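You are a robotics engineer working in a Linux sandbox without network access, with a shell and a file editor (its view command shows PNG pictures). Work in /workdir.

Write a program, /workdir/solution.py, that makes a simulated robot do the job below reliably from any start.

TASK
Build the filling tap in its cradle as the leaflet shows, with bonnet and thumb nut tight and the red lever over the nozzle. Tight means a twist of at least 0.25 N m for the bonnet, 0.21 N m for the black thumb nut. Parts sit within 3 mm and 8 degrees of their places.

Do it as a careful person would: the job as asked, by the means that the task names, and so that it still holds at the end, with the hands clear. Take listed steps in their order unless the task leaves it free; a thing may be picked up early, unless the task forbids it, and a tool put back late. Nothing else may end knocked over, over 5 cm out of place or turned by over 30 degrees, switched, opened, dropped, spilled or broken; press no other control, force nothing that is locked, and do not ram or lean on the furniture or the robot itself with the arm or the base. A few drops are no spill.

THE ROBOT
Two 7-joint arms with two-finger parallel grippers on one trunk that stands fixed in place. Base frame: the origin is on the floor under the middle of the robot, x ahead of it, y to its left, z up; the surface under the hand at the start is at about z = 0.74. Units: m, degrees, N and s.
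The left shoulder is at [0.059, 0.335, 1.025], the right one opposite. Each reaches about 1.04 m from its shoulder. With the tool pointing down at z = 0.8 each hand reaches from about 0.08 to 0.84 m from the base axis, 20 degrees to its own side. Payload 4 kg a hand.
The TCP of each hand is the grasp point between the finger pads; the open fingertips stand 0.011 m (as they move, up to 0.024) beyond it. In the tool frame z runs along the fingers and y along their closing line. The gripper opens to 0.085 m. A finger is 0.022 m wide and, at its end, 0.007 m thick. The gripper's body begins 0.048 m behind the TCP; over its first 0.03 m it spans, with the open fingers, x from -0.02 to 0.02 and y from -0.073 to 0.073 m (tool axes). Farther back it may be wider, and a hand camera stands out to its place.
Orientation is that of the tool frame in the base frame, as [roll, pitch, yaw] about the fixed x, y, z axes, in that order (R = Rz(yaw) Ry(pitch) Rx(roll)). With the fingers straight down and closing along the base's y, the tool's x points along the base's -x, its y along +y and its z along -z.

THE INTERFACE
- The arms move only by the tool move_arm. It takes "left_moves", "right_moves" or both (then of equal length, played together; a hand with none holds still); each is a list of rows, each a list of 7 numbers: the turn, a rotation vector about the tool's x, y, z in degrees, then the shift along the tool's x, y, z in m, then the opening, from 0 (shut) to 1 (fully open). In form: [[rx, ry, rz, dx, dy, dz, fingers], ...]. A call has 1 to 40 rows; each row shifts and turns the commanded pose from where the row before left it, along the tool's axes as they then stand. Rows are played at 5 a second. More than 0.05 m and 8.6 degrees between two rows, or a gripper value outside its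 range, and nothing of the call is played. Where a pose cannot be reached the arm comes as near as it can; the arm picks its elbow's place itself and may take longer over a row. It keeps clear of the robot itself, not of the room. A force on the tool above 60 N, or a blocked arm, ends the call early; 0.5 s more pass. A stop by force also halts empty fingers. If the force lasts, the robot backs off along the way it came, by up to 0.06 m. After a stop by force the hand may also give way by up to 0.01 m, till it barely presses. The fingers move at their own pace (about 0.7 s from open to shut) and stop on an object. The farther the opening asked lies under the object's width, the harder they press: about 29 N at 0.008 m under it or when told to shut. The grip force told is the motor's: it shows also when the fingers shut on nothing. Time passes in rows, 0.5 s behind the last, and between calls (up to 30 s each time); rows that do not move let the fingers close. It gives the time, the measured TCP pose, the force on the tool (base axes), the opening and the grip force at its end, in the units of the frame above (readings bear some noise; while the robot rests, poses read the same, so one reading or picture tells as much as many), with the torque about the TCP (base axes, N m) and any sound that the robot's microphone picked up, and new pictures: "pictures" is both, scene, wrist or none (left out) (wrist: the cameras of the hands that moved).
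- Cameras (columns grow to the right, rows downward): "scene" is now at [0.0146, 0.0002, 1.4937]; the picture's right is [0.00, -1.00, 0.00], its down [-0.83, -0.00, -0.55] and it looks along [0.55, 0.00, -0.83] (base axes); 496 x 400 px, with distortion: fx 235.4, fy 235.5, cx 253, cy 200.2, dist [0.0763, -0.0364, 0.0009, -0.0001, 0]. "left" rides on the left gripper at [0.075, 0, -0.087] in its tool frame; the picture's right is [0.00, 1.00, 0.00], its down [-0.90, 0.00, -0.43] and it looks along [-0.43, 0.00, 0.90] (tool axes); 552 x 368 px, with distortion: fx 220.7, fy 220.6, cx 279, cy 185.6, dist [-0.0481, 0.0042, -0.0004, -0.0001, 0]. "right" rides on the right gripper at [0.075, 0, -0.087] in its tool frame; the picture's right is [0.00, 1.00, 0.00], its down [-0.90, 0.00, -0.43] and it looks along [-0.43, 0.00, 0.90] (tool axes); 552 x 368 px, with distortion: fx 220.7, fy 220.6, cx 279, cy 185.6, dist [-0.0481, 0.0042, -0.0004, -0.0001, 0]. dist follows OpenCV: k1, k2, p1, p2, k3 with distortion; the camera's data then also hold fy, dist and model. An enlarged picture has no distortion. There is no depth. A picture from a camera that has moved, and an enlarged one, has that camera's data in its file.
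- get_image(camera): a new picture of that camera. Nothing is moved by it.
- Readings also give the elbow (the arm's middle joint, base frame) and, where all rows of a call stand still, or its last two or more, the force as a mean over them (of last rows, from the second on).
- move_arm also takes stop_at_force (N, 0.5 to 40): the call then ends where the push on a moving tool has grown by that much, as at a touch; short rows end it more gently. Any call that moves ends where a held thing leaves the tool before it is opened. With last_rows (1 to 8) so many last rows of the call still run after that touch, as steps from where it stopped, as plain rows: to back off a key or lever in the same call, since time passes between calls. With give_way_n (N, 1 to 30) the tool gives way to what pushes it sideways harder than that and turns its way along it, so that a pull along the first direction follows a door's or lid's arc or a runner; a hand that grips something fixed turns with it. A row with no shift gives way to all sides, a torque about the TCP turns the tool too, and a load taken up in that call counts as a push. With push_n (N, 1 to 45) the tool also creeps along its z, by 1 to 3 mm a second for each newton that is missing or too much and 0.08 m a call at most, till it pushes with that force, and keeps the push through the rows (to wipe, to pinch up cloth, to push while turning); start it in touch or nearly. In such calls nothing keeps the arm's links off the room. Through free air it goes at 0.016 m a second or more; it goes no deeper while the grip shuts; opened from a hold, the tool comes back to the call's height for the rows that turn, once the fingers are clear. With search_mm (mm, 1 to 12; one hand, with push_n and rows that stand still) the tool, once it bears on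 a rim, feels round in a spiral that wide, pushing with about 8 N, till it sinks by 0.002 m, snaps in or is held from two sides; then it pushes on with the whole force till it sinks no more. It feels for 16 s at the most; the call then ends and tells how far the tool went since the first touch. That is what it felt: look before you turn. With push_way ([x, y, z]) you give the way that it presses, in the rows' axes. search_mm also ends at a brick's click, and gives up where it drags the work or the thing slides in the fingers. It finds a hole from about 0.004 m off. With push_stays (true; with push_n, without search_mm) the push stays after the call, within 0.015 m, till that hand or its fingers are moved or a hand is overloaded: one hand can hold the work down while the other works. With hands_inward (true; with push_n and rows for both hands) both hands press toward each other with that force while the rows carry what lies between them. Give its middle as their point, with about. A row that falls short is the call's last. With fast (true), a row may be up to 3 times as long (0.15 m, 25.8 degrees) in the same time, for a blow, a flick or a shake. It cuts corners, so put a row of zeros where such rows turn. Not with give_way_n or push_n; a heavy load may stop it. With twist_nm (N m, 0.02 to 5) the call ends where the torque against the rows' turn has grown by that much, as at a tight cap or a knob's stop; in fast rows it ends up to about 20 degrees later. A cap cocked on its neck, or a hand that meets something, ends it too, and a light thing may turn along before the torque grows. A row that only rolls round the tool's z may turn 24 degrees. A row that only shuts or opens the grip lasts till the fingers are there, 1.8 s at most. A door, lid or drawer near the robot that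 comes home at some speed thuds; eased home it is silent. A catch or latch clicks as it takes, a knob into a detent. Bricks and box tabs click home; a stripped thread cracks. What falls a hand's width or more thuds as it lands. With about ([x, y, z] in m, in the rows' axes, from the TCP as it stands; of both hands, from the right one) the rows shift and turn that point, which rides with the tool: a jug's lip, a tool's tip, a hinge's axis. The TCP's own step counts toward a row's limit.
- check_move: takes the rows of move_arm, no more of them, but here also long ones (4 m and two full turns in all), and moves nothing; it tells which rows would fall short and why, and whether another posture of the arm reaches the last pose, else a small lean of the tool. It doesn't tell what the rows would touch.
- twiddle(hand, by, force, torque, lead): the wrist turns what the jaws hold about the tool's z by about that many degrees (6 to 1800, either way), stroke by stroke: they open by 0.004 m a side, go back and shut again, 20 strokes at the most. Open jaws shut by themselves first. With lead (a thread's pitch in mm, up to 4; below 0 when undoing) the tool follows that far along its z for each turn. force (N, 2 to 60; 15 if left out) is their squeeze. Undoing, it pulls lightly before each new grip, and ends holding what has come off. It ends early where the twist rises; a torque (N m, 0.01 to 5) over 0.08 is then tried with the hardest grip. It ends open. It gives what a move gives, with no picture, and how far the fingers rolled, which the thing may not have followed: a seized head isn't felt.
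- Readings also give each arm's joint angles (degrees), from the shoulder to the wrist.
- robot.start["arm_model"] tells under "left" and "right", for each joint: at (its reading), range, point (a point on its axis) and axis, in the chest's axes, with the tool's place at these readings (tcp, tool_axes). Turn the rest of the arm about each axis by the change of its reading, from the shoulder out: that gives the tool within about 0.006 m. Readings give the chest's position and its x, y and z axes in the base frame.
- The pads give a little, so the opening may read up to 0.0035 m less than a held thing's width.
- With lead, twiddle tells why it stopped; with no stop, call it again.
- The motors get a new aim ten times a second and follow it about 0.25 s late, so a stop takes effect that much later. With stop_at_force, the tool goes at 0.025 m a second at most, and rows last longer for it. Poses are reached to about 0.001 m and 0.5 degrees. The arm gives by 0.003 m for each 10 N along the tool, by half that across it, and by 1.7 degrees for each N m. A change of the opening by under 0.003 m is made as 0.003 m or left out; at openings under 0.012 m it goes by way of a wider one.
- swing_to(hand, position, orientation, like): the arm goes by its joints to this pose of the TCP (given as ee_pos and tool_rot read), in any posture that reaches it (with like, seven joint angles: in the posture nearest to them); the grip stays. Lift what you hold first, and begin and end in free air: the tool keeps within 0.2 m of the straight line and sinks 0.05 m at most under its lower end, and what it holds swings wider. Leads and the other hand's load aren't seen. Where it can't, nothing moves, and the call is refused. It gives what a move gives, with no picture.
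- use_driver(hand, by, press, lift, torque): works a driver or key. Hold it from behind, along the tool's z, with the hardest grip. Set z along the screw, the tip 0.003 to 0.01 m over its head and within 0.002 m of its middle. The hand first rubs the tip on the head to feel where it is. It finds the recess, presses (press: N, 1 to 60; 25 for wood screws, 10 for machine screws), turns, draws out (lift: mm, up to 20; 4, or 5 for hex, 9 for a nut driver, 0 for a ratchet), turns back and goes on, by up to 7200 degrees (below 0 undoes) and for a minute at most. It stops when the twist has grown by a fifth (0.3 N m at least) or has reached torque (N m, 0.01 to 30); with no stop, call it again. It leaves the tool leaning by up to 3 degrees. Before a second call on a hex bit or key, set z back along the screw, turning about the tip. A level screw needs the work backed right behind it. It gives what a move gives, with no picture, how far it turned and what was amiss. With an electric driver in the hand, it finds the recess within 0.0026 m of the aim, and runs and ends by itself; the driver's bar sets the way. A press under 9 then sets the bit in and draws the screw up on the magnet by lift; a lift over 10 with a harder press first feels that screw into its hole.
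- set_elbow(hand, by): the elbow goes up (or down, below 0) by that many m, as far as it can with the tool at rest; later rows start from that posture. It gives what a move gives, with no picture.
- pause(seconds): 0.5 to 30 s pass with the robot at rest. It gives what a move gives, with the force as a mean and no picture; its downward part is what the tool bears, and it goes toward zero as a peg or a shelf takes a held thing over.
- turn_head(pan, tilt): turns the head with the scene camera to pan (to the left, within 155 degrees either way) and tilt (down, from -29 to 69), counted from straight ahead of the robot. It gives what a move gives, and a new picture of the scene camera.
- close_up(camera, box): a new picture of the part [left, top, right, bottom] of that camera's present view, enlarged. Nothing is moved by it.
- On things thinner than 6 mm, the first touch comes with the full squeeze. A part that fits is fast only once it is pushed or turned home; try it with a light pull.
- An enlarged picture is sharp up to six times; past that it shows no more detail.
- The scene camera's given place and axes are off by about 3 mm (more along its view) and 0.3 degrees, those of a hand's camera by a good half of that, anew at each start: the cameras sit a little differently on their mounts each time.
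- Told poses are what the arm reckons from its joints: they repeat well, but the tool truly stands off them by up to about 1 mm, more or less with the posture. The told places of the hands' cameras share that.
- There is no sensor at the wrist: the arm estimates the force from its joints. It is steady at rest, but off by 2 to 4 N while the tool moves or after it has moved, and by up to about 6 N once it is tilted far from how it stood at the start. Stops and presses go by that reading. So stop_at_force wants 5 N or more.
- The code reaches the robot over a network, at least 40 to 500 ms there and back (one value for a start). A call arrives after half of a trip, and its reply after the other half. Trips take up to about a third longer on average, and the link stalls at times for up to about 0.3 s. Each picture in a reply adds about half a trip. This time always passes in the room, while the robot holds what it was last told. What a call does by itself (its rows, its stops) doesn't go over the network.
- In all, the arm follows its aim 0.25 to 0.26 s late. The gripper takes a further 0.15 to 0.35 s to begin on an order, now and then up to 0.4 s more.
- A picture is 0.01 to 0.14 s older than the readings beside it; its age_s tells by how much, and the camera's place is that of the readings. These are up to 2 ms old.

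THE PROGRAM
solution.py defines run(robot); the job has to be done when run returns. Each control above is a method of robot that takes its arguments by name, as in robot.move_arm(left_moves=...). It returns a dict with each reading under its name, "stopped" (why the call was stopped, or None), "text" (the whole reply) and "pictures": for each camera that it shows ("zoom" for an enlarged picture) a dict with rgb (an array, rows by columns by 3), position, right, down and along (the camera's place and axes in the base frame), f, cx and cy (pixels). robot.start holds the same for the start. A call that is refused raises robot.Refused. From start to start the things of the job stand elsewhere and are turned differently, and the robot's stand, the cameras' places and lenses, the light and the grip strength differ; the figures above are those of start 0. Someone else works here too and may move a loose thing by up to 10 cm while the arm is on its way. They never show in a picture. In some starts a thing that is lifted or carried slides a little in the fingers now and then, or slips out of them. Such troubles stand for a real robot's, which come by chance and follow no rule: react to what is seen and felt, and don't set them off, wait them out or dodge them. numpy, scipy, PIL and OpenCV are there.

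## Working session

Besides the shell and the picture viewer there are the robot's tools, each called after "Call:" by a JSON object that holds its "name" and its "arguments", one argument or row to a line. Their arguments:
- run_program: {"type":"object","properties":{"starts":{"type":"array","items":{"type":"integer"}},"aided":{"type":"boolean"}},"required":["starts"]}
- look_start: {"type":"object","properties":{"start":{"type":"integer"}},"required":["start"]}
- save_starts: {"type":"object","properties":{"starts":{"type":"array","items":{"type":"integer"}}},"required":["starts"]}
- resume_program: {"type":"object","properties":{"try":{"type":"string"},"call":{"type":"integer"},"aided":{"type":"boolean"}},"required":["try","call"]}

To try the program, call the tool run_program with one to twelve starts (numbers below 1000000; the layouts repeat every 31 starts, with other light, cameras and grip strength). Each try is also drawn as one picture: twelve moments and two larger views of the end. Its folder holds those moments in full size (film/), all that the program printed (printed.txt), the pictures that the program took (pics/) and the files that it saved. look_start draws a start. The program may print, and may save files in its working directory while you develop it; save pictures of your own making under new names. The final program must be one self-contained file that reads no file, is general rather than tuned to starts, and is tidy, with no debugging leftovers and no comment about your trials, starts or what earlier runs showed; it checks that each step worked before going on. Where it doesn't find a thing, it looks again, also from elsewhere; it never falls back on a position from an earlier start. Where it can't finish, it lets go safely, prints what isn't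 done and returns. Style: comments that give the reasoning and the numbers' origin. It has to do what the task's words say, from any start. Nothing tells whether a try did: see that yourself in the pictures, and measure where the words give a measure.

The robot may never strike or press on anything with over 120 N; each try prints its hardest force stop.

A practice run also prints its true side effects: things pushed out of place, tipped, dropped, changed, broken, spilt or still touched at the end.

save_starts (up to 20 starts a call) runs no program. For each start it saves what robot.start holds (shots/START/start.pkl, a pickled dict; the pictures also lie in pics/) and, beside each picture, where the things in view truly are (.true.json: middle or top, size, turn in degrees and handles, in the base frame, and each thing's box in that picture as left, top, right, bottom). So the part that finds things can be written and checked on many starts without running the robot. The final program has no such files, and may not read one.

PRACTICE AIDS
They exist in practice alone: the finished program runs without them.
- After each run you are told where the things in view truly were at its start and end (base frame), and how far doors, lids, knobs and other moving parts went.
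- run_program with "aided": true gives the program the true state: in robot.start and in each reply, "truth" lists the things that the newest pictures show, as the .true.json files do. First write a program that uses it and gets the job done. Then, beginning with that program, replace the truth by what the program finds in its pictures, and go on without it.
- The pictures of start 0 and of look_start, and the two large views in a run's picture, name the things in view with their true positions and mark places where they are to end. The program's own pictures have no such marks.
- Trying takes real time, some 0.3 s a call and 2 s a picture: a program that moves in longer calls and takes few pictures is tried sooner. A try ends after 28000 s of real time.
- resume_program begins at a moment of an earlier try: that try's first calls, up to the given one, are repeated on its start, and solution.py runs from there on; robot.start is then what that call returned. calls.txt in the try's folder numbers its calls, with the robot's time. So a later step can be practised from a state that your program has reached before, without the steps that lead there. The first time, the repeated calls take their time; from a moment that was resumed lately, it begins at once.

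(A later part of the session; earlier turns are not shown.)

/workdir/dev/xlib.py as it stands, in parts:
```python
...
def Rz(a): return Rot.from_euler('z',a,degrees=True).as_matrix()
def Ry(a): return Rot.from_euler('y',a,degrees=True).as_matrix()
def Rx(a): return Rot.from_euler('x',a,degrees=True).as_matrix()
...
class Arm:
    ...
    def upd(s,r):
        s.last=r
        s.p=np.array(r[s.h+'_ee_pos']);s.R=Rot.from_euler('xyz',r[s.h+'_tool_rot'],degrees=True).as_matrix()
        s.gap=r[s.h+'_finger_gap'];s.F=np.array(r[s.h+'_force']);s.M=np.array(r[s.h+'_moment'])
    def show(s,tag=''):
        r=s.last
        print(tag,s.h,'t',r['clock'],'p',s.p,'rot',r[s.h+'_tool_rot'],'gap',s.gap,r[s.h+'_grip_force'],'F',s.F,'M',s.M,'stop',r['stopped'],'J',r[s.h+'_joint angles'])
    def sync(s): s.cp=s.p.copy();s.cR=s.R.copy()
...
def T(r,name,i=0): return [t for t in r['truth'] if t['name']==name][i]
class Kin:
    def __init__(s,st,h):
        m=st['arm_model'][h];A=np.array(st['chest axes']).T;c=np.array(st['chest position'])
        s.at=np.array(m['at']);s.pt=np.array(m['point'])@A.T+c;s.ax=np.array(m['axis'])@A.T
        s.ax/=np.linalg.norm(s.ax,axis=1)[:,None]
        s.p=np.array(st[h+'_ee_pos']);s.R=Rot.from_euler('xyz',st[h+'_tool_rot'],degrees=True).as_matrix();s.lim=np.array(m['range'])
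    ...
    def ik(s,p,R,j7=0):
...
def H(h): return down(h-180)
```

View /tmp/m1.png

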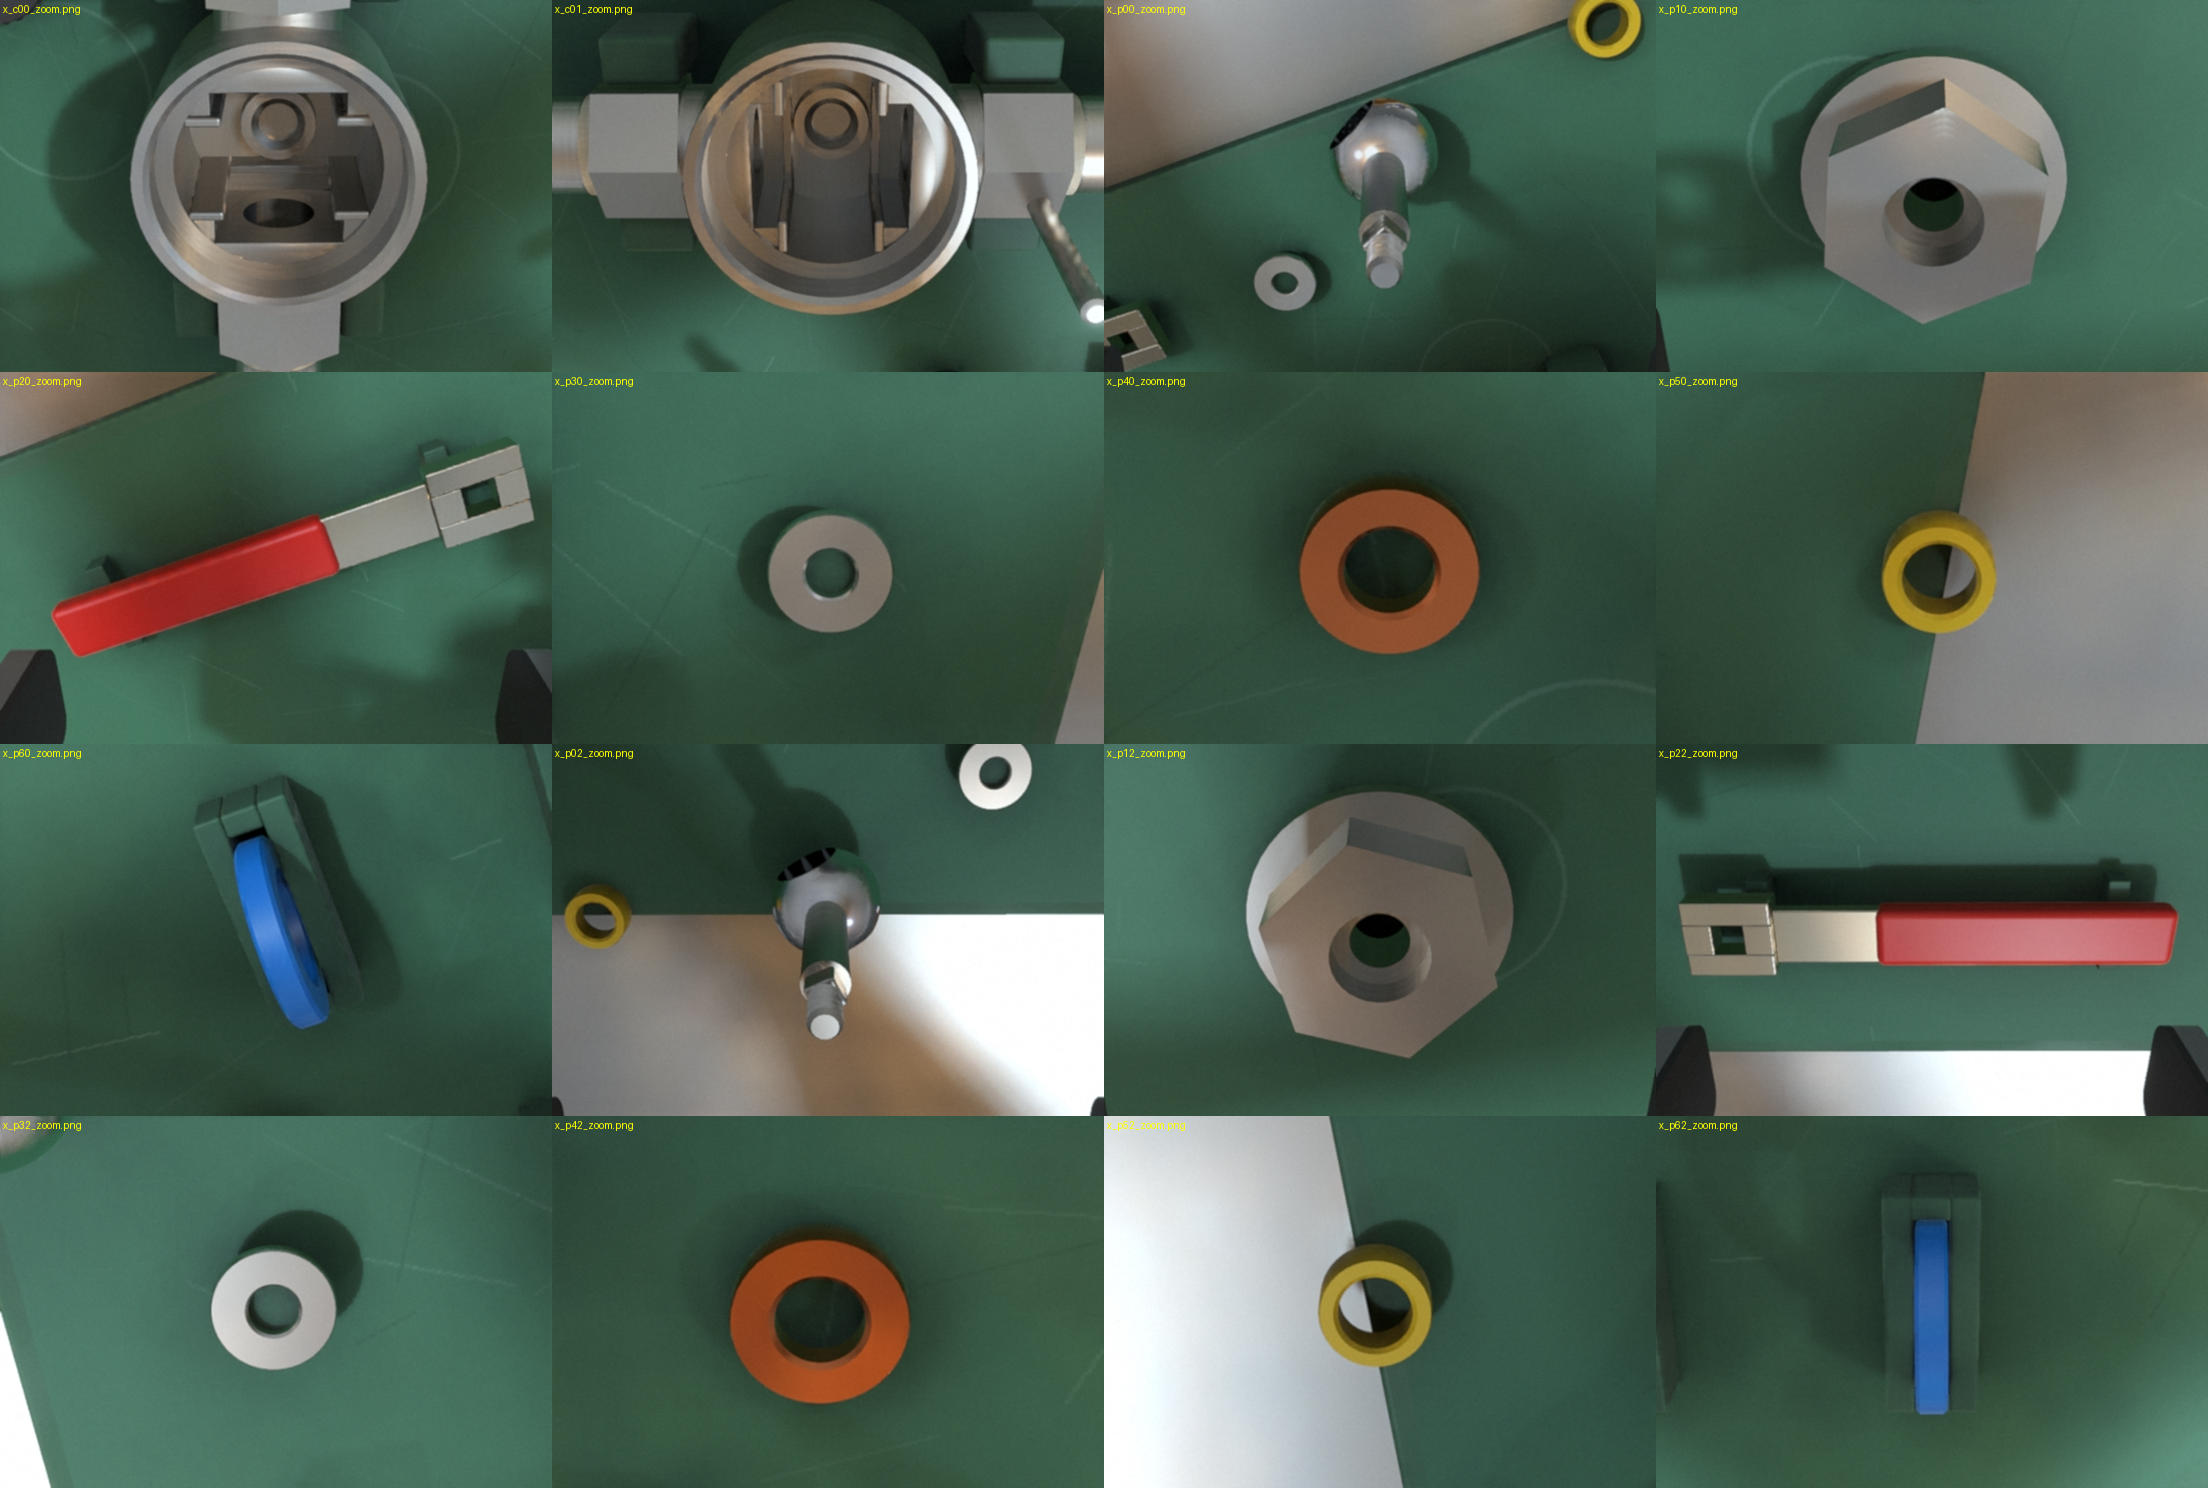

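View /tmp/m.png

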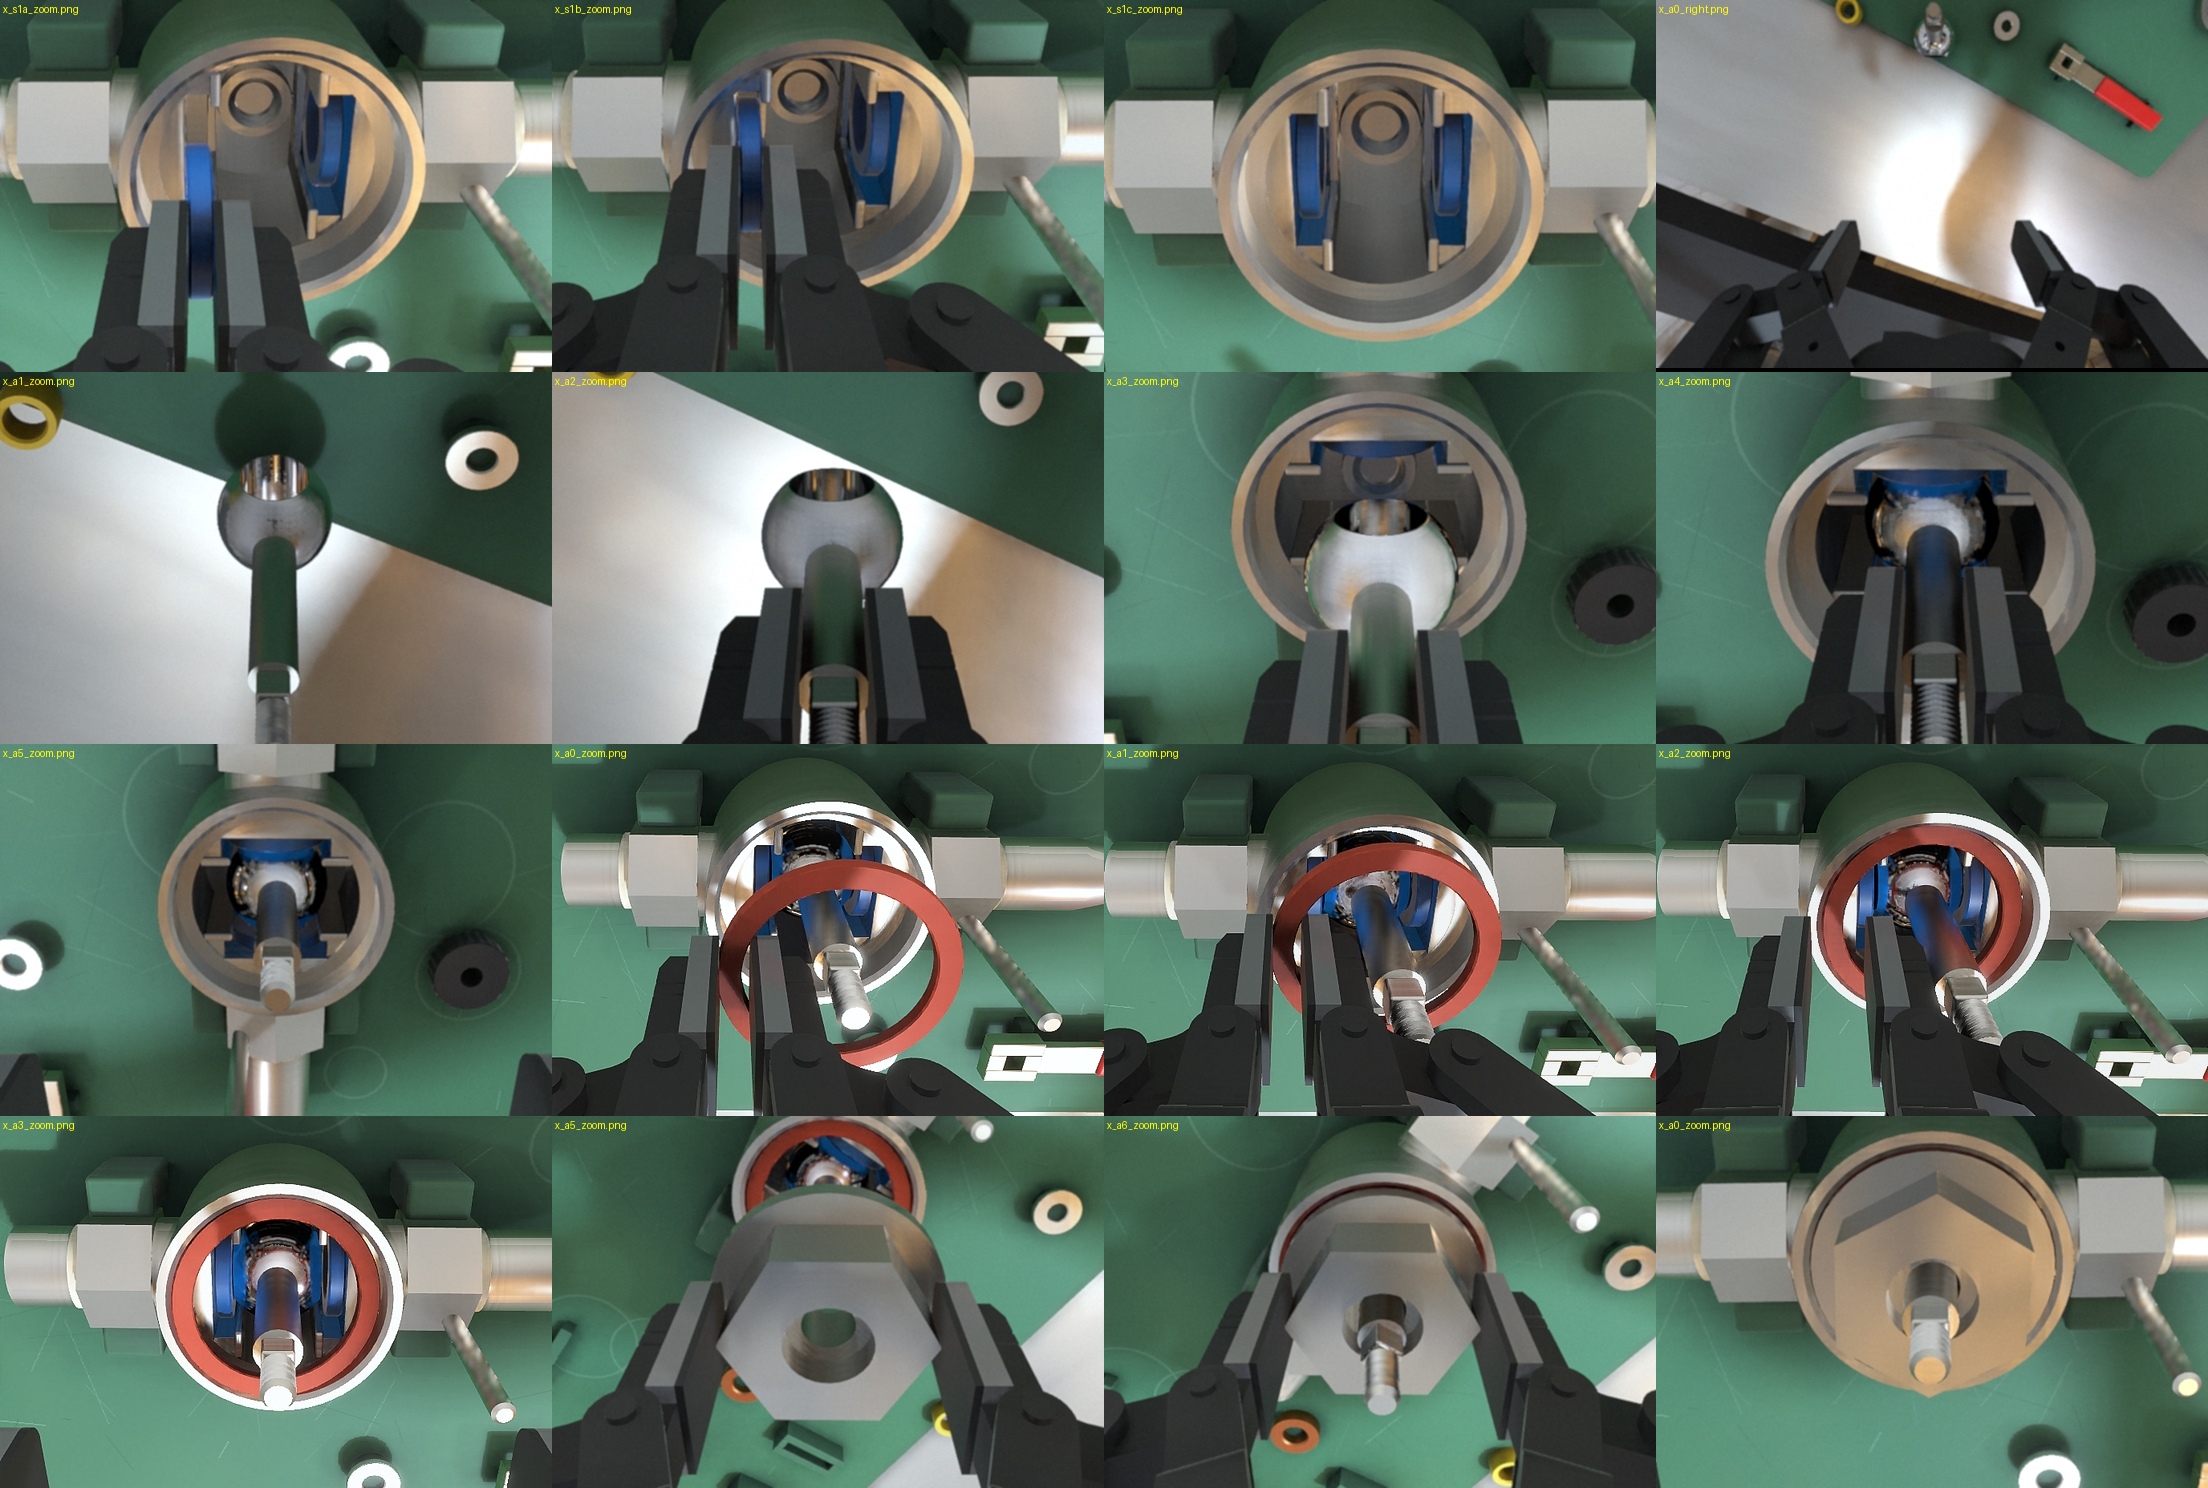

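```bash
mkdir -p /workdir/src; cd /workdir; cat > /tmp/k.py <<'E'
import sys; sys.path.insert(0,'dev')
from xlib import *
st=pickle.load(open('shots/1/start.pkl','rb'))
for h in('left','right'):
    K=Kin(st,h); m=st['arm_model'][h]; P=np.array(m['point']); A=np.array(m['axis'])
    def perp(a,b,ax): d=b-a; return np.linalg.norm(d-ax*(d@ax))
    print(h,'L',np.linalg.norm(P[3]-P[1]),np.linalg.norm(P[5]-P[3]),np.linalg.norm(np.array(m['tcp'])-P[5]),P[:2],perp(P[1],P[3],A[3]),perp(P[3],P[5],A[3]))
    for p,R in [([.6,0,.85],H(0)),([.6,0,.85],H(40)),([.6,0,.85],H(40)@Ry(30)),([.6,.1,.8],H(-90)@Ry(45)),([.6,.1,.8],H(-90)@Ry(-45))]:
        q,e=K.ik(np.array(p),R)
        S=K.pt[1].copy();S[:2]=K.pt[0][:2];L1,L2,L3=.4208,.3143,.3095
        d=np.array(p)-L3*R[:,2]-S;D=np.linalg.norm(d);az=np.degrees(np.arctan2(d[1],d[0]));el=np.degrees(np.arcsin(d[2]/D))
        j2=90-el-np.degrees(np.arccos((L1**2+D*D-L2**2)/2/L1/D));j4=180-np.degrees(np.arccos((L1**2+L2**2-D*D)/2/L1/L2))
        a,b,c=Rot.from_matrix((Rz(az)@Ry(j2+j4)).T@R).as_euler('ZYZ',degrees=True)
        print(q.round(1),np.round([-az,j2,0,j4,a,b,c],1))
for s in range(12):
    st=pickle.load(open(f'shots/{s}/start.pkl','rb'));m=st['arm_model']['right'];P=np.array(m['point'])
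    print(s,st['chest position'],P[0],P[1],np.linalg.norm(np.array(m['tcp'])-P[5]).round(4),[ (k,round(v['f']),v['rgb'].shape) for k,v in st['pictures'].items()],st['left_ee_pos'],st['right_ee_pos'])
E
python3 /tmp/k.py; cat dev/e18.py; sed -n 1,12p runs/018_start0/calls.txt; tail -20 runs/018_start0/printed.txt | cut -c1-250
```

```text
left L 0.42075677059317773 0.3144083650286678 0.3095013085594308 [[ 0.06    0.33   -0.1284]
 [ 0.0619  0.335   0.    ]] 0.42075436650040177 0.3143422452580279
[ 31.3  53.8   0.   57.4  -0.   68.7 -31.3] [ 31.4  53.9   0.   57.3   0.   68.8 148.6]
[ 31.3  53.8   0.   57.5   0.   68.7 -71.3] [ 31.4  53.9   0.   57.3   0.   68.8 108.6]
[  45.4   52.3    0.    69.1   34.8   60.9 -103.4] [45.5 52.4  0.  69.  34.7 61.1 76.6]
[  1.1  55.2   0.   86.4 -58.8  55.8 131.3] [  1.2  55.1   0.   86.5 -58.8  55.7 -48.7]
[ 39.6  75.8   0.   34.5  33.6 100.3  47.3] [  39.7   75.7    0.    34.8   33.5  100.2 -132.9]
right L 0.4208210070802074 0.3144196240694909 0.30950072697814457 [[ 0.06   -0.33   -0.1284]
 [ 0.0603 -0.3354  0.    ]] 0.42081606025087825 0.31435345272324305
[ 31.3  53.8   0.   57.4   0.   68.8 -31.3] [ -31.4   53.8    0.    57.3    0.    68.8 -148.6]
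[31.3 53.8  0.  57.4  0.  68.8  8.7] [-31.4  53.8   0.   57.3   0.   68.8 171.4]
[ 28.5  39.5   0.   97.9 -23.8  14.2  33.1] [-28.7  39.5   0.   97.9  23.5  14.2 147.3]
def T4(r):
    d={t['name']:t for t in r['truth']}
    print('    ',[(n,d[n]['yaw'],d[n]['tilt'],d[n]['centre']) for n in ('black thumb nut','ball stem','red lever','valve casting') if n in d])
def run(robot):
    A=Arm(robot,'right');L=Arm(robot,'left');s=robot.start
    C=np.array([.6612,-.0352]);B=.75
    r=A.go(gap=0,wait=1);A.show('grip')
    r=robot.move_arm(right_moves=[[0,0,8,0,0,0,0]]*5+[[0]*7]+[[0,0,-3,0,0,0,0]]*3+[[0]*7]);A.upd(r);A.show('turned')
    A.sync();r=A.go(gap=.045,wait=2)
    T4(robot.get_image(camera='right'))
    A.go([*C,.90])
    def hold(a,up=0):
        R=Rz(a)@Rx(20)@H(-90);t=np.array([*C,B+.087+up])+Rz(a)@[0,-.10,0]
        return t-R[:,2]*.024,R
    A.go(*hold(7,.03),gap=.04)
    A.go(*hold(7));A.go(gap=0,wait=1);A.show('lever grip')
    T4(robot.get_image(camera='right'))
    A.go(*hold(0),step=.003,wait=1);A.show('lever moved')
    T4(robot.get_image(camera='right'))
    R=Rx(-20)@H(90);t=np.array([*C,B+.100])
    L.go([.58,.12,.93],R,gap=.05);L.show('l')
    L.go(t-R[:,2]*.0234+[0,0,.03],R);L.show('l')
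    L.go(t-R[:,2]*.0234,R,wait=1);L.go(gap=0,wait=1);L.show('nut grip')
    T4(robot.get_image(camera='left'))
    for a in (2,4,6,8):
        R=Rz(a)@Rx(-20)@H(90)
        r=L.go(t-R[:,2]*.0234,R,wait=1,pictures='wrist');L.show('back');T4(r);print(r['right_force'])
    L.go(gap=.05,wait=2);A.go(gap=.04,wait=2)
    T4(robot.get_image(camera='left'))
1 3.3 s swing_to
2 13.0 s swing_to
3 15.2 s move_arm
4 16.5 s move_arm
5 17.6 s move_arm
6 18.7 s move_arm
7 19.8 s move_arm
8 20.9 s move_arm
9 24.9 s move_arm
10 26.1 s pause
11 27.4 s move_arm
12 28.8 s move_arm
strokes: 6
   T ball stem [0.662, -0.035, 0.806] -93.0 1 [0.755, 0.856]
   T lever washer [0.662, -0.036, 0.845] -95.0 7 [0.842, 0.848]
   T red lever [0.661, -0.09, 0.833] -91.0 7 [0.82, 0.845]
   T black thumb nut [0.661, -0.035, 0.857] -8.0 1 [0.85, 0.864]
tw right t 594.4 p [ 0.6608 -0.0334  0.8771] rot [-179.7, 0.1, -140.0] gap 0.0443 0.0 F [-1.6 -0.7  0.6] M [-0.06 -0.07  0.09] stop None J [34.2, 59.6, 25.5, 42.2, -21.8, 81.3, -157.2]
 | fingers rolled: 720.0
strokes: 5
   T ball stem [0.661, -0.035, 0.806] -93.0 0 [0.755, 0.856]
   T lever washer [0.661, -0.035, 0.845] -93.0 7 [0.842, 0.848]
   T red lever [0.661, -0.09, 0.833] -91.0 7 [0.821, 0.845]
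   T black thumb nut [0.661, -0.035, 0.854] -1.0 1 [0.848, 0.861]
tw right t 662.7 p [ 0.6608 -0.035   0.8761] rot [-179.9, 0.0, -23.1] gap 0.0447 0.1 F [-0.4 -0.1  0.2] M [-0.2   0.06  0.07] stop the twist at the wrist rose to the torque asked for J [27.4, 58.7, 4.5, 41.8, -3.9, 79.5, -47.5]
 | fingers rolled: 631.0
strokes: 6
stopped: the twist at the wrist rose to the torque asked for
   T ball stem [0.661, -0.035, 0.806] -96.0 1 [0.755, 0.856]
   T lever washer [0.662, -0.036, 0.844] -102.0 1 [0.842, 0.846]
   T red lever [0.663, -0.09, 0.838] -89.0 1 [0.833, 0.843]
   T black thumb nut [0.662, -0.036, 0.852] 63.0 1 [0.845, 0.859]/tmp/k.py:12: RuntimeWarning: invalid value encountered in arccos
  j2=90-el-np.degrees(np.arccos((L1**2+D*D-L2**2)/2/L1/D));j4=180-np.degrees(np.arccos((L1**2+L2**2-D*D)/2/L1/L2))
numpy/linalg/_linalg.py:2431: RuntimeWarning: invalid value encountered in det
  r = _umath_linalg.det(a, signature=signature)
Traceback (most recent call last):
  File "/tmp/k.py", line 13, in <module>
    a,b,c=Rot.from_matrix((Rz(az)@Ry(j2+j4)).T@R).as_euler('ZYZ',degrees=True)
          ~~~~~~~~~~~~~~~^^^^^^^^^^^^^^^^^^^^^^^^
  File "scipy/spatial/transform/_rotation.pyx", line 1159, in scipy.spatial.transform._rotation.Rotation.from_matrix
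numpy.linalg.LinAlgError: SVD did not converge
```

```bash
cd /workdir
cat > src/1_head.py <<'E'
"""Builds the filling tap in its cradle, in the leaflet's order.

Lengths are in mm and angles in degrees. A pose is a 4 x 4 matrix in the robot's base frame.
The "site" is the frame of the work board: its origin lies on the board's top under the middle
of the casting's bowl, x runs along the nozzle, y toward the leaflet and z up. The sizes of the
parts and fixtures were measured in enlarged pictures; where they stand is found anew each time.
"""
import cv2
import numpy as np
from numpy.linalg import inv, norm
from scipy.spatial.transform import Rotation


class Trouble(Exception):
    """A step did not work out; the text says what was seen or felt."""


# ---------------------------------------------------------------------------- geometry

def pose(x=0., y=0., z=0., yaw=0., pitch=0., roll=0.):
    """The pose with this shift and the turn Rz(yaw) Ry(pitch) Rx(roll); arrays give many poses."""
    values = np.stack(np.broadcast_arrays(x, y, z, yaw, pitch, roll), -1).astype(float)
    flat = values.reshape(-1, 6)
    result = np.tile(np.eye(4), (len(flat), 1, 1))
    result[:, :3, :3] = Rotation.from_euler("ZYX", flat[:, 3:], degrees=True).as_matrix()
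    result[:, :3, 3] = flat[:, :3]
    return result.reshape(values.shape[:-1] + (4, 4))


def carry(poses, points):
    """Points given in a pose's own frame, in the frame outside it."""
    return points @ np.swapaxes(poses[..., :3, :3], -1, -2) + poses[..., None, :3, 3]


def raised(poses, by):
    return pose(z=by) @ poses


def turned(start, vector):
    """The pose turned about its own origin by a rotation vector in the outer frame."""
    result = start.copy()
    result[:3, :3] = Rotation.from_rotvec(vector, degrees=True).as_matrix() @ start[:3, :3]
    return result


def difference(start, end):
    """The rotation vector and the shift that lead from one pose to another, in the first's axes."""
    step = inv(start) @ end
    return Rotation.from_matrix(step[:3, :3]).as_rotvec(degrees=True), step[:3, 3]


def wrap(angle, period=360.):
    return (angle + period / 2) % period - period / 2


def bearing(vector):
    return np.degrees(np.arctan2(vector[..., 1], vector[..., 0]))


def yaw_of(poses):
    return bearing(poses[..., :3, 0])


def tilt_of(poses):
    return np.degrees(np.arccos(np.clip(poses[..., 2, 2], -1, 1)))


def unit(vectors):
    return vectors / np.maximum(norm(vectors, axis=-1, keepdims=True), 1e-9)


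def grid(*axes):
    """Every combination of the values, one per row."""
    return np.stack(np.meshgrid(*axes, indexing="ij"), -1).reshape(-1, len(axes))


def span(low, high, step):
    """Even steps of at most this size from low to high, both included."""
    return np.linspace(low, high, int(np.ceil((high - low) / step)) + 1)


# Solids are functions that give the distance of points from them, below 0 inside. They tell both
# what hides an edge from a camera and what a hand would run into.

def block(xs, ys, zs, yaw=0.):
    low, high = np.sort([xs, ys, zs]).T
    axes = pose(yaw=yaw)[:3, :3]
    return lambda points: (abs(points @ axes - (low + high) / 2) - (high - low) / 2).max(-1)


def tube(radius, bottom, top, bore=-np.inf, at=(0., 0.)):
    def distance(points):
        out = norm(points[..., :2] - at, axis=-1)
        return np.maximum(np.maximum(out - radius, bore - out),
                          np.maximum(points[..., 2] - top, bottom - points[..., 2]))
    return distance


def union(solids):
    return lambda points: np.min([solid(points) for solid in solids], axis=0)


def placed(solid, where):
    back = inv(where)
    return lambda points: solid(points @ back[:3, :3].T + back[:3, 3])
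E
cat > src/4_arm.py <<'E'


# ---------------------------------------------------------------------------- the arms

DOWN = pose(roll=180)   # fingers straight down, the hand's camera on the +x side
PAD = 11.               # half the width of a finger
SPARE_REACH = 6.        # an arm stretched further than this short of straight moves badly
ROLL_RANGE = 160.       # of the wrist's 175 degrees; nearer its end the elbow swings out instead
STILL = [0.] * 6


def fingertip(gap):
    """How far the fingertips stand beyond the TCP. They swing on links 57 mm long, which gives
    the told 11 mm when open and 24 mm when shut."""
    return np.sqrt(57.05 ** 2 - (gap / 2 - 5) ** 2) - 32.8


def hand_boxes(gap):
    """The hand as boxes (x, y and z ranges in the tool frame), the two pads first."""
    tip, inner = fingertip(gap), gap / 2
    fingers = [((-PAD, PAD), (inner, inner + 7), (tip - 38, tip)),           # pad
               ((-14, 14), (inner + 5, inner + 13), (tip - 30, tip - 9)),    # its backing
               ((-18, 18), (inner + 5, inner + 21), (tip - 40, tip - 24)),   # joint
               ((-20, 20), (inner + 1, min(inner + 42, 73)), (-48, tip - 40))]   # links
    boxes = [(xs, (side * ys[0], side * ys[1]), zs) for xs, ys, zs in fingers for side in (1, -1)]
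    return boxes + [((-20, 20), (-73, 73), (-78, -48)),       # body, as told
                    ((-56, 56), (-46, 46), (-200, -78)),      # wrist
                    ((56, 97), (-17, 17), (-112, -76))]       # camera


def hand_points(gap):
    """Points all over the outside of the hand, closer together toward the fingertips."""
    points = []
    for ranges in hand_boxes(gap):
        low, high = np.sort(ranges).T
        step = 4 if high[2] > -10 else 10
        cloud = grid(*[span(a, b, step) for a, b in zip(low, high)])
        points.append(cloud[((cloud == low) | (cloud == high)).any(1)])
    return np.vstack(points)


class Arm:
    """One arm with its hand and camera. Every move starts from the pose last measured, so a
    stop or a yielding push leaves no error behind."""

    def __init__(self, robot, side):
        self.robot, self.side = robot, side
        start = robot.start
        self.read(start)
        self.opening = self.gap
        model = start["arm_model"][side]
        joints = 1000 * np.array(model["point"])
        self.shoulder = (np.array(start["chest axes"]).T @ [*joints[0, :2], joints[1, 2]]
                         + 1000 * np.array(start["chest position"]))
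        self.upper = norm(joints[3] - joints[1])
        self.fore = norm(joints[5] - joints[3])
        self.hand = norm(1000 * np.array(model["tcp"]) - joints[5])
        self.reach = self.upper + self.fore - SPARE_REACH
        self.mirror = np.sign(model["axis"][0][2])    # the two arms count their joints oppositely
        self.lens = start["pictures"][side]
        self.mount = inv(self.pose) @ camera_pose(self.lens)
        self.camera_error = np.zeros(3)               # true less told place, in the tool's axes

    def read(self, reply):
        def value(name):
            return np.array(reply[f"{self.side}_{name}"], float)
        roll, pitch, yaw = value("tool_rot")
        self.pose = pose(*1000 * value("ee_pos"), yaw, pitch, roll)
        self.gap = 1000 * float(value("finger_gap"))
        self.force = value("force")
        self.twist = float(value("moment")[2])
        self.joints = value("joint angles")
        self.stopped = reply["stopped"]

    # Reach and posture

    def stretch(self, poses):
        """From the shoulder to the wrist."""
        return poses[..., :3, 3] - self.hand * poses[..., :3, 2] - self.shoulder

    def posture(self, poses):
        """The seven joint angles for these poses with the elbow straight above the arm's line."""
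        line = self.stretch(poses)
        length = np.minimum(norm(line, axis=-1), self.upper + self.fore - 1)
        upper, fore = self.upper, self.fore
        lift = np.degrees(np.arctan2(line[..., 2], norm(line[..., :2], axis=-1))
                          + np.arccos((upper ** 2 + length ** 2 - fore ** 2) / (2 * upper * length)))
        bend = np.degrees(np.arccos((length ** 2 - upper ** 2 - fore ** 2) / (2 * upper * fore)))
        wrist = inv(pose(yaw=bearing(line), pitch=90 - lift + bend)) @ poses
        return np.stack([self.mirror * bearing(line), 90 - lift, 0 * lift, bend,
                         -self.mirror * bearing(wrist[..., :3, 2]), tilt_of(wrist),
                         self.mirror * bearing(wrist[..., 2, :3])], -1)

    def outward(self, point):
        """The bearing of a point from the shoulder. The wrist's roll is in the middle of its
        range when the hand's camera is on that side."""
        return float(bearing(point - self.shoulder))

    def within_reach(self, goal):
        """The pose, leaned outward as little as needed: that brings the wrist nearer."""
        axis = unit(np.cross(goal[:3, 3] - self.shoulder, [0, 0, 1]))
        for _ in range(120):
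            if norm(self.stretch(goal)) <= self.reach:
                break
            goal = turned(goal, .5 * axis)
        return goal

    def line(self, start, end, step=40.):
        """Poses from start to end, a row apart. The turn is split into a heading and a lean, and
        the heading goes the way round that the wrist's range allows."""
        def split(at):
            axis = np.cross([0, 0, -1], at[:3, 2])
            lean = unit(axis) * (180 - tilt_of(at))
            roll = self.mirror * self.posture(at)[6] + self.outward(at[:3, 3])
            return np.r_[at[:3, 3], roll + wrap(yaw_of(turned(at, -lean)) - roll), lean]
        first, last = split(start), split(end)
        change = last - first
        count = int(max(norm(change[:3]) / step, (abs(change[3]) + norm(change[4:])) / 8)) + 1
        return [self.within_reach(turned(pose(*values[:4]) @ DOWN, values[4:]))
                for values in np.linspace(first, last, count + 1)[1:]]

    # Moving

    def play(self, rows, **options):
        """Plays rows of turn and shift. True if nothing stopped them."""
        rows = [[*map(float, row[:3]), *(float(v) / 1000 for v in row[3:]),
                 float(np.clip(self.opening / 85, 0, 1))] for row in rows]
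        for first in range(0, len(rows), 40):
            self.read(self.robot.move_arm(**{f"{self.side}_moves": rows[first:first + 40]}, **options))
            if self.stopped:
                return False
        return True

    def follow(self, path, **options):
        rows = []
        for start, end in zip([self.pose] + path, path):
            turn, shift = difference(start, end)
            parts = int(max(norm(turn) / 8.5, norm(shift) / 49)) + 1    # the limits of a row
            for part in range(parts):
                done = Rotation.from_rotvec(turn * part / parts, degrees=True)
                rows.append([*turn / parts, *done.inv().apply(shift / parts)])
        return self.play(rows + [STILL], **options)    # the still row lets the arm catch up

    def move(self, goal, step=40., **options):
        return self.follow(self.line(self.pose, goal, step), **options)

    def settle(self, goal):
        """Goes to a pose nearby and mends what the joints' friction leaves over."""
        for _ in range(3):
            self.move(goal, step=20)
            turn, shift = difference(self.pose, goal)
            if norm(shift) < .45 and norm(turn) < .4:
                break

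    def feel(self, goal, force=10.):
        """Goes slowly toward a pose. True if the hand got there without meeting anything."""
        return self.move(goal, step=4, stop_at_force=force)

    def set_fingers(self, gap):
        self.opening = gap
        self.play([STILL] * 2)

    def swing(self, goal):
        """Goes through free air by the joints, and ends with the elbow up."""
        self.read(self.robot.swing_to(
            hand=self.side, position=(goal[:3, 3] / 1000).tolist(), like=self.posture(goal).tolist(),
            orientation=Rotation.from_matrix(goal[:3, :3]).as_euler("xyz", degrees=True).tolist()))

    # Seeing

    def look(self, point, radius):
        """An enlarged picture of what lies within this radius of a point."""
        picture = close_up(self.robot, self.side, self.lens, self.pose @ self.mount, point, radius)
        fingers = union([block(*ranges) for ranges in hand_boxes(self.gap)[:8]])
        return View(picture, self.pose[:3, :3] @ self.camera_error, placed(fingers, self.pose))
E
cat > /tmp/view_min.py <<'E'


def camera_pose(picture):
    """A picture's camera as a pose: x to the right, y down and z along the view."""
    result = np.eye(4)
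    axes = np.array([picture["right"], picture["down"], picture["along"]]).T
    result[:3, :3] = Rotation.from_matrix(axes).as_matrix()
    result[:3, 3] = 1000 * np.array(picture["position"])
    return result


def close_up(robot, name, lens, camera, point, radius):
    """Enlarges the part of a camera's view round a point. Enlarged pictures have no distortion."""
    x, y, depth = (inv(camera) @ [*point, 1])[:3]
    size = np.array(lens["rgb"].shape[1::-1])
    middle = lens["f"] * np.array([x, y]) / depth + [lens["cx"], lens["cy"]]
    half = size / 2 * np.clip(2 * lens["f"] * radius / depth / size[1], 1 / 6, 1)   # sharp up to 6 times
    middle = np.clip(middle, half, size - half)
    box = np.rint(np.r_[middle - half, middle + half]).astype(int).tolist()
    return robot.close_up(camera=name, box=box)["pictures"]["zoom"]


class View:
    def __init__(s,picture,err=0,hide=None): s.picture=picture
E
cat > dev/gather.py <<'E'


import pickle, time
np.set_printoptions(precision=2,suppress=True,linewidth=200)
class Spy:
    def __init__(s,r): s.r=r;s.truth={};s.last=r.start;s.note(r.start)
    def note(s,rep):
        s.last=rep;k=0
        for t in rep.get('truth',[]) or []:
            n=t['name']
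            if n=='seat ring': n+='%d'%round(t['centre'][1]*100)
            s.truth[n]=t
    def __getattr__(s,n):
        a=getattr(s.r,n)
        if not callable(a) or n=='Refused': return a
        def f(**k):
            rep=a(**k);s.note(rep);return rep
        return f
def run(robot):
    t0=time.time();R=Spy(robot);data=[]
    arms={s:Arm(R,s) for s in('left','right')}
    def keep(tag,pic,A=None):
        data.append(dict(tag=tag,pic=pic,tool=None if A is None else A.pose.copy(),gap=None if A is None else A.gap,side=A and A.side))
    def park(A):
        sg=np.sign(A.shoulder[1]);return pose(340,sg*420,1030,sg*15)@DOWN
    for A in arms.values(): A.swing(park(A));print(A.side,A.joints,A.posture(A.pose),R.last['clock'])
    rep=R.turn_head(pan=0,tilt=48);lens=rep['pictures']['scene'];keep('scene',lens)
    c=np.array(R.truth['valve casting']['centre'])*1000;site=pose(c[0],c[1]+16.5,750,-90)
    keep('board',close_up(R,'scene',lens,camera_pose(lens),carry(site,np.array([[15,0,0.]]))[0],300))
    for X in(-170,15,200): keep('scene%d'%X,close_up(R,'scene',lens,camera_pose(lens),carry(site,np.array([[X,0,0.]]))[0],150))
    print('leaflet',[t for n,t in R.truth.items() if 'leaf' in n])
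    parts={n:np.array(t['centre'])*1000 for n,t in R.truth.items() if n.startswith(('seat','ball','bonnet','stem','gland','lever','red l','black'))}
    def lookpose(A,p,h,d=70):
        g=pose(*p,h)@DOWN@pose(-20,0,-d)
        for i in range(60):
            if norm(A.stretch(g))<A.reach-3: break
            ax=unit(np.cross(p-A.shoulder,[0,0,1]));g=turned(pose(*p,h)@DOWN,ax*(i+1))@pose(-20,0,-d)
        return g
    def travel(A,g):
        z=max(750+140,g[2,3]);a=raised(A.pose,max(0,z-A.pose[2,3]));b=raised(g,z-g[2,3])
        path=A.line(A.pose,a)+A.line(a,b)+A.line(b,g)
        ok=A.follow(path);tu,sh=difference(A.pose,g);print('  go',ok,A.stopped,tu,sh,A.joints,A.posture(A.pose)[6].round(),R.last['clock'])
    for A in arms.values():
        rim=carry(site,np.array([[0,0,57.4]]))[0];az=A.outward(rim)
        for dh in(100,0,-100):
            travel(A,lookpose(A,rim,az+dh,50));keep('rim',A.look(rim,50).picture,A)
        g=A.within_reach(pose(*rim,0)@DOWN@pose(z=-fingertip(60)));lean=180-tilt_of(g)
        g=pose(*rim,az)@DOWN@pose(pitch=lean+2*(lean>0))@pose(z=-fingertip(60));A.opening=60
        travel(A,raised(g,12))
        for k in range(2):
            ok=A.feel(raised(g,-6),8);low=carry(A.pose,hand_points(A.gap))[:,2].min();print('touch',A.side,ok,lean,low,A.force,A.gap)
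            A.move(raised(g,10))
        A.opening=85
        for n,p in parts.items():
            if min(arms.values(),key=lambda B:norm(p-B.shoulder)) is not A: continue
            print(n);az=A.outward(p)
            far=inv(site)@[*p,1]
            for h in ([az+70,az-70] if n=='ball stem' else [az-100*np.sign(az) if far[1]>50 else az]):
                travel(A,lookpose(A,p,h,90 if n=='ball stem' else 75));keep(n,A.look(p,dict(ball=55,bonn=45,red=60).get(n[:4].strip(),28)).picture,A)
        travel(A,park(A))
    pickle.dump(dict(data=data,truth=R.truth,site=site),open('gather.pkl','wb'));print('real',time.time()-t0,time.strftime('%T'),R.last['clock'])
E
cat src/1_head.py /tmp/view_min.py src/4_arm.py dev/gather.py > solution.py
cat > /tmp/t.py <<'E'
import sys,pickle;sys.path.insert(0,'/workdir');sys.path.insert(0,'/workdir/dev')
from solution import *
import xlib
class Rb: start=pickle.load(open('/workdir/shots/1/start.pkl','rb'))
for s in('left','right'):
    A=Arm(Rb,s);K=xlib.Kin(Rb.start,s);print(A.shoulder,A.mount,A.reach)
    for g in(pose(600,0,850,20)@DOWN@pose(pitch=20),pose(500,0,850,-70)@DOWN@pose(pitch=-30),pose(500,0,850,100)@DOWN):
        print(A.posture(g),K.ik(g[:3,3]/1000,g[:3,:3])[0])
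    print([round(float(A.posture(p)[6])) for p in A.line(pose(500,0,850,-100)@DOWN,pose(600,0,850,120)@DOWN@pose(pitch=20))])
print(hand_points(40).shape)
E
python3 /tmp/t.py
```

```text
[  59.868  329.924 1024.7  ] [[ -0.0012  -0.9031  -0.4294  75.1945]
 [  1.      -0.0014   0.0002   0.1   ]
 [ -0.0008  -0.4294   0.9031 -87.663 ]
 [  0.       0.       0.       1.    ]] 729.1651356218456
[ 39.722   47.1459   0.      75.5928  22.9609  49.2133 -73.617 ] [ 39.5844  47.0976   0.      75.6954  22.9876  49.0601 -73.5213]
[ 43.9518  65.1412   0.      40.2682  12.9576 101.7094  25.616 ] [ 43.8135  65.2115   0.      40.104   12.9791 101.7613  25.769 ]
[  36.8553   43.0599    0.       80.2407    0.       56.6993 -136.8553] [  36.7886   43.0316    0.       80.3228    0.0699   56.6464 -136.8276]
[56, 49, 42, 34, 27, 20, 13, 6, -1, -8, -15, -23, -30, -37, -44, -51, -58, -65, -72, -79, -86, -93, -100, -106, -113, -120, -127, -134, -140, -147, -154]
[  60.132 -330.076 1024.7  ] [[ -0.0011  -0.9028  -0.4301  75.3472]
 [  1.      -0.0011  -0.0004   0.3   ]
 [ -0.0001  -0.4301   0.9028 -87.6316]
 [  0.       0.       0.       1.    ]] 729.2406311496984
[ 33.7147  42.2647   0.      86.133    8.6974  32.4283 -20.2736] [ 33.5431  42.2984   0.      86.1055   8.6552  32.395  -20.0519]
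[ 20.5418  43.9355   0.      87.8977 -37.9059  54.4699 -66.2791] [ 20.3988  43.9671   0.      87.9269 -37.8778  54.4902 -66.1176]
[36.8845 43.0431  0.     80.285   0.     56.6719 63.1155] [36.7252 43.0637  0.     80.3038  0.0072 56.6175 63.2917]
[-129, -121, -113, -105, -97, -89, -81, -73, -65, -57, -49, -41, -33, -25, -17, -9, -2, 6, 14, 22, 29, 37, 45, 52, 60, 68, 75, 83, 90, 98, 105]
(2396, 3)
```

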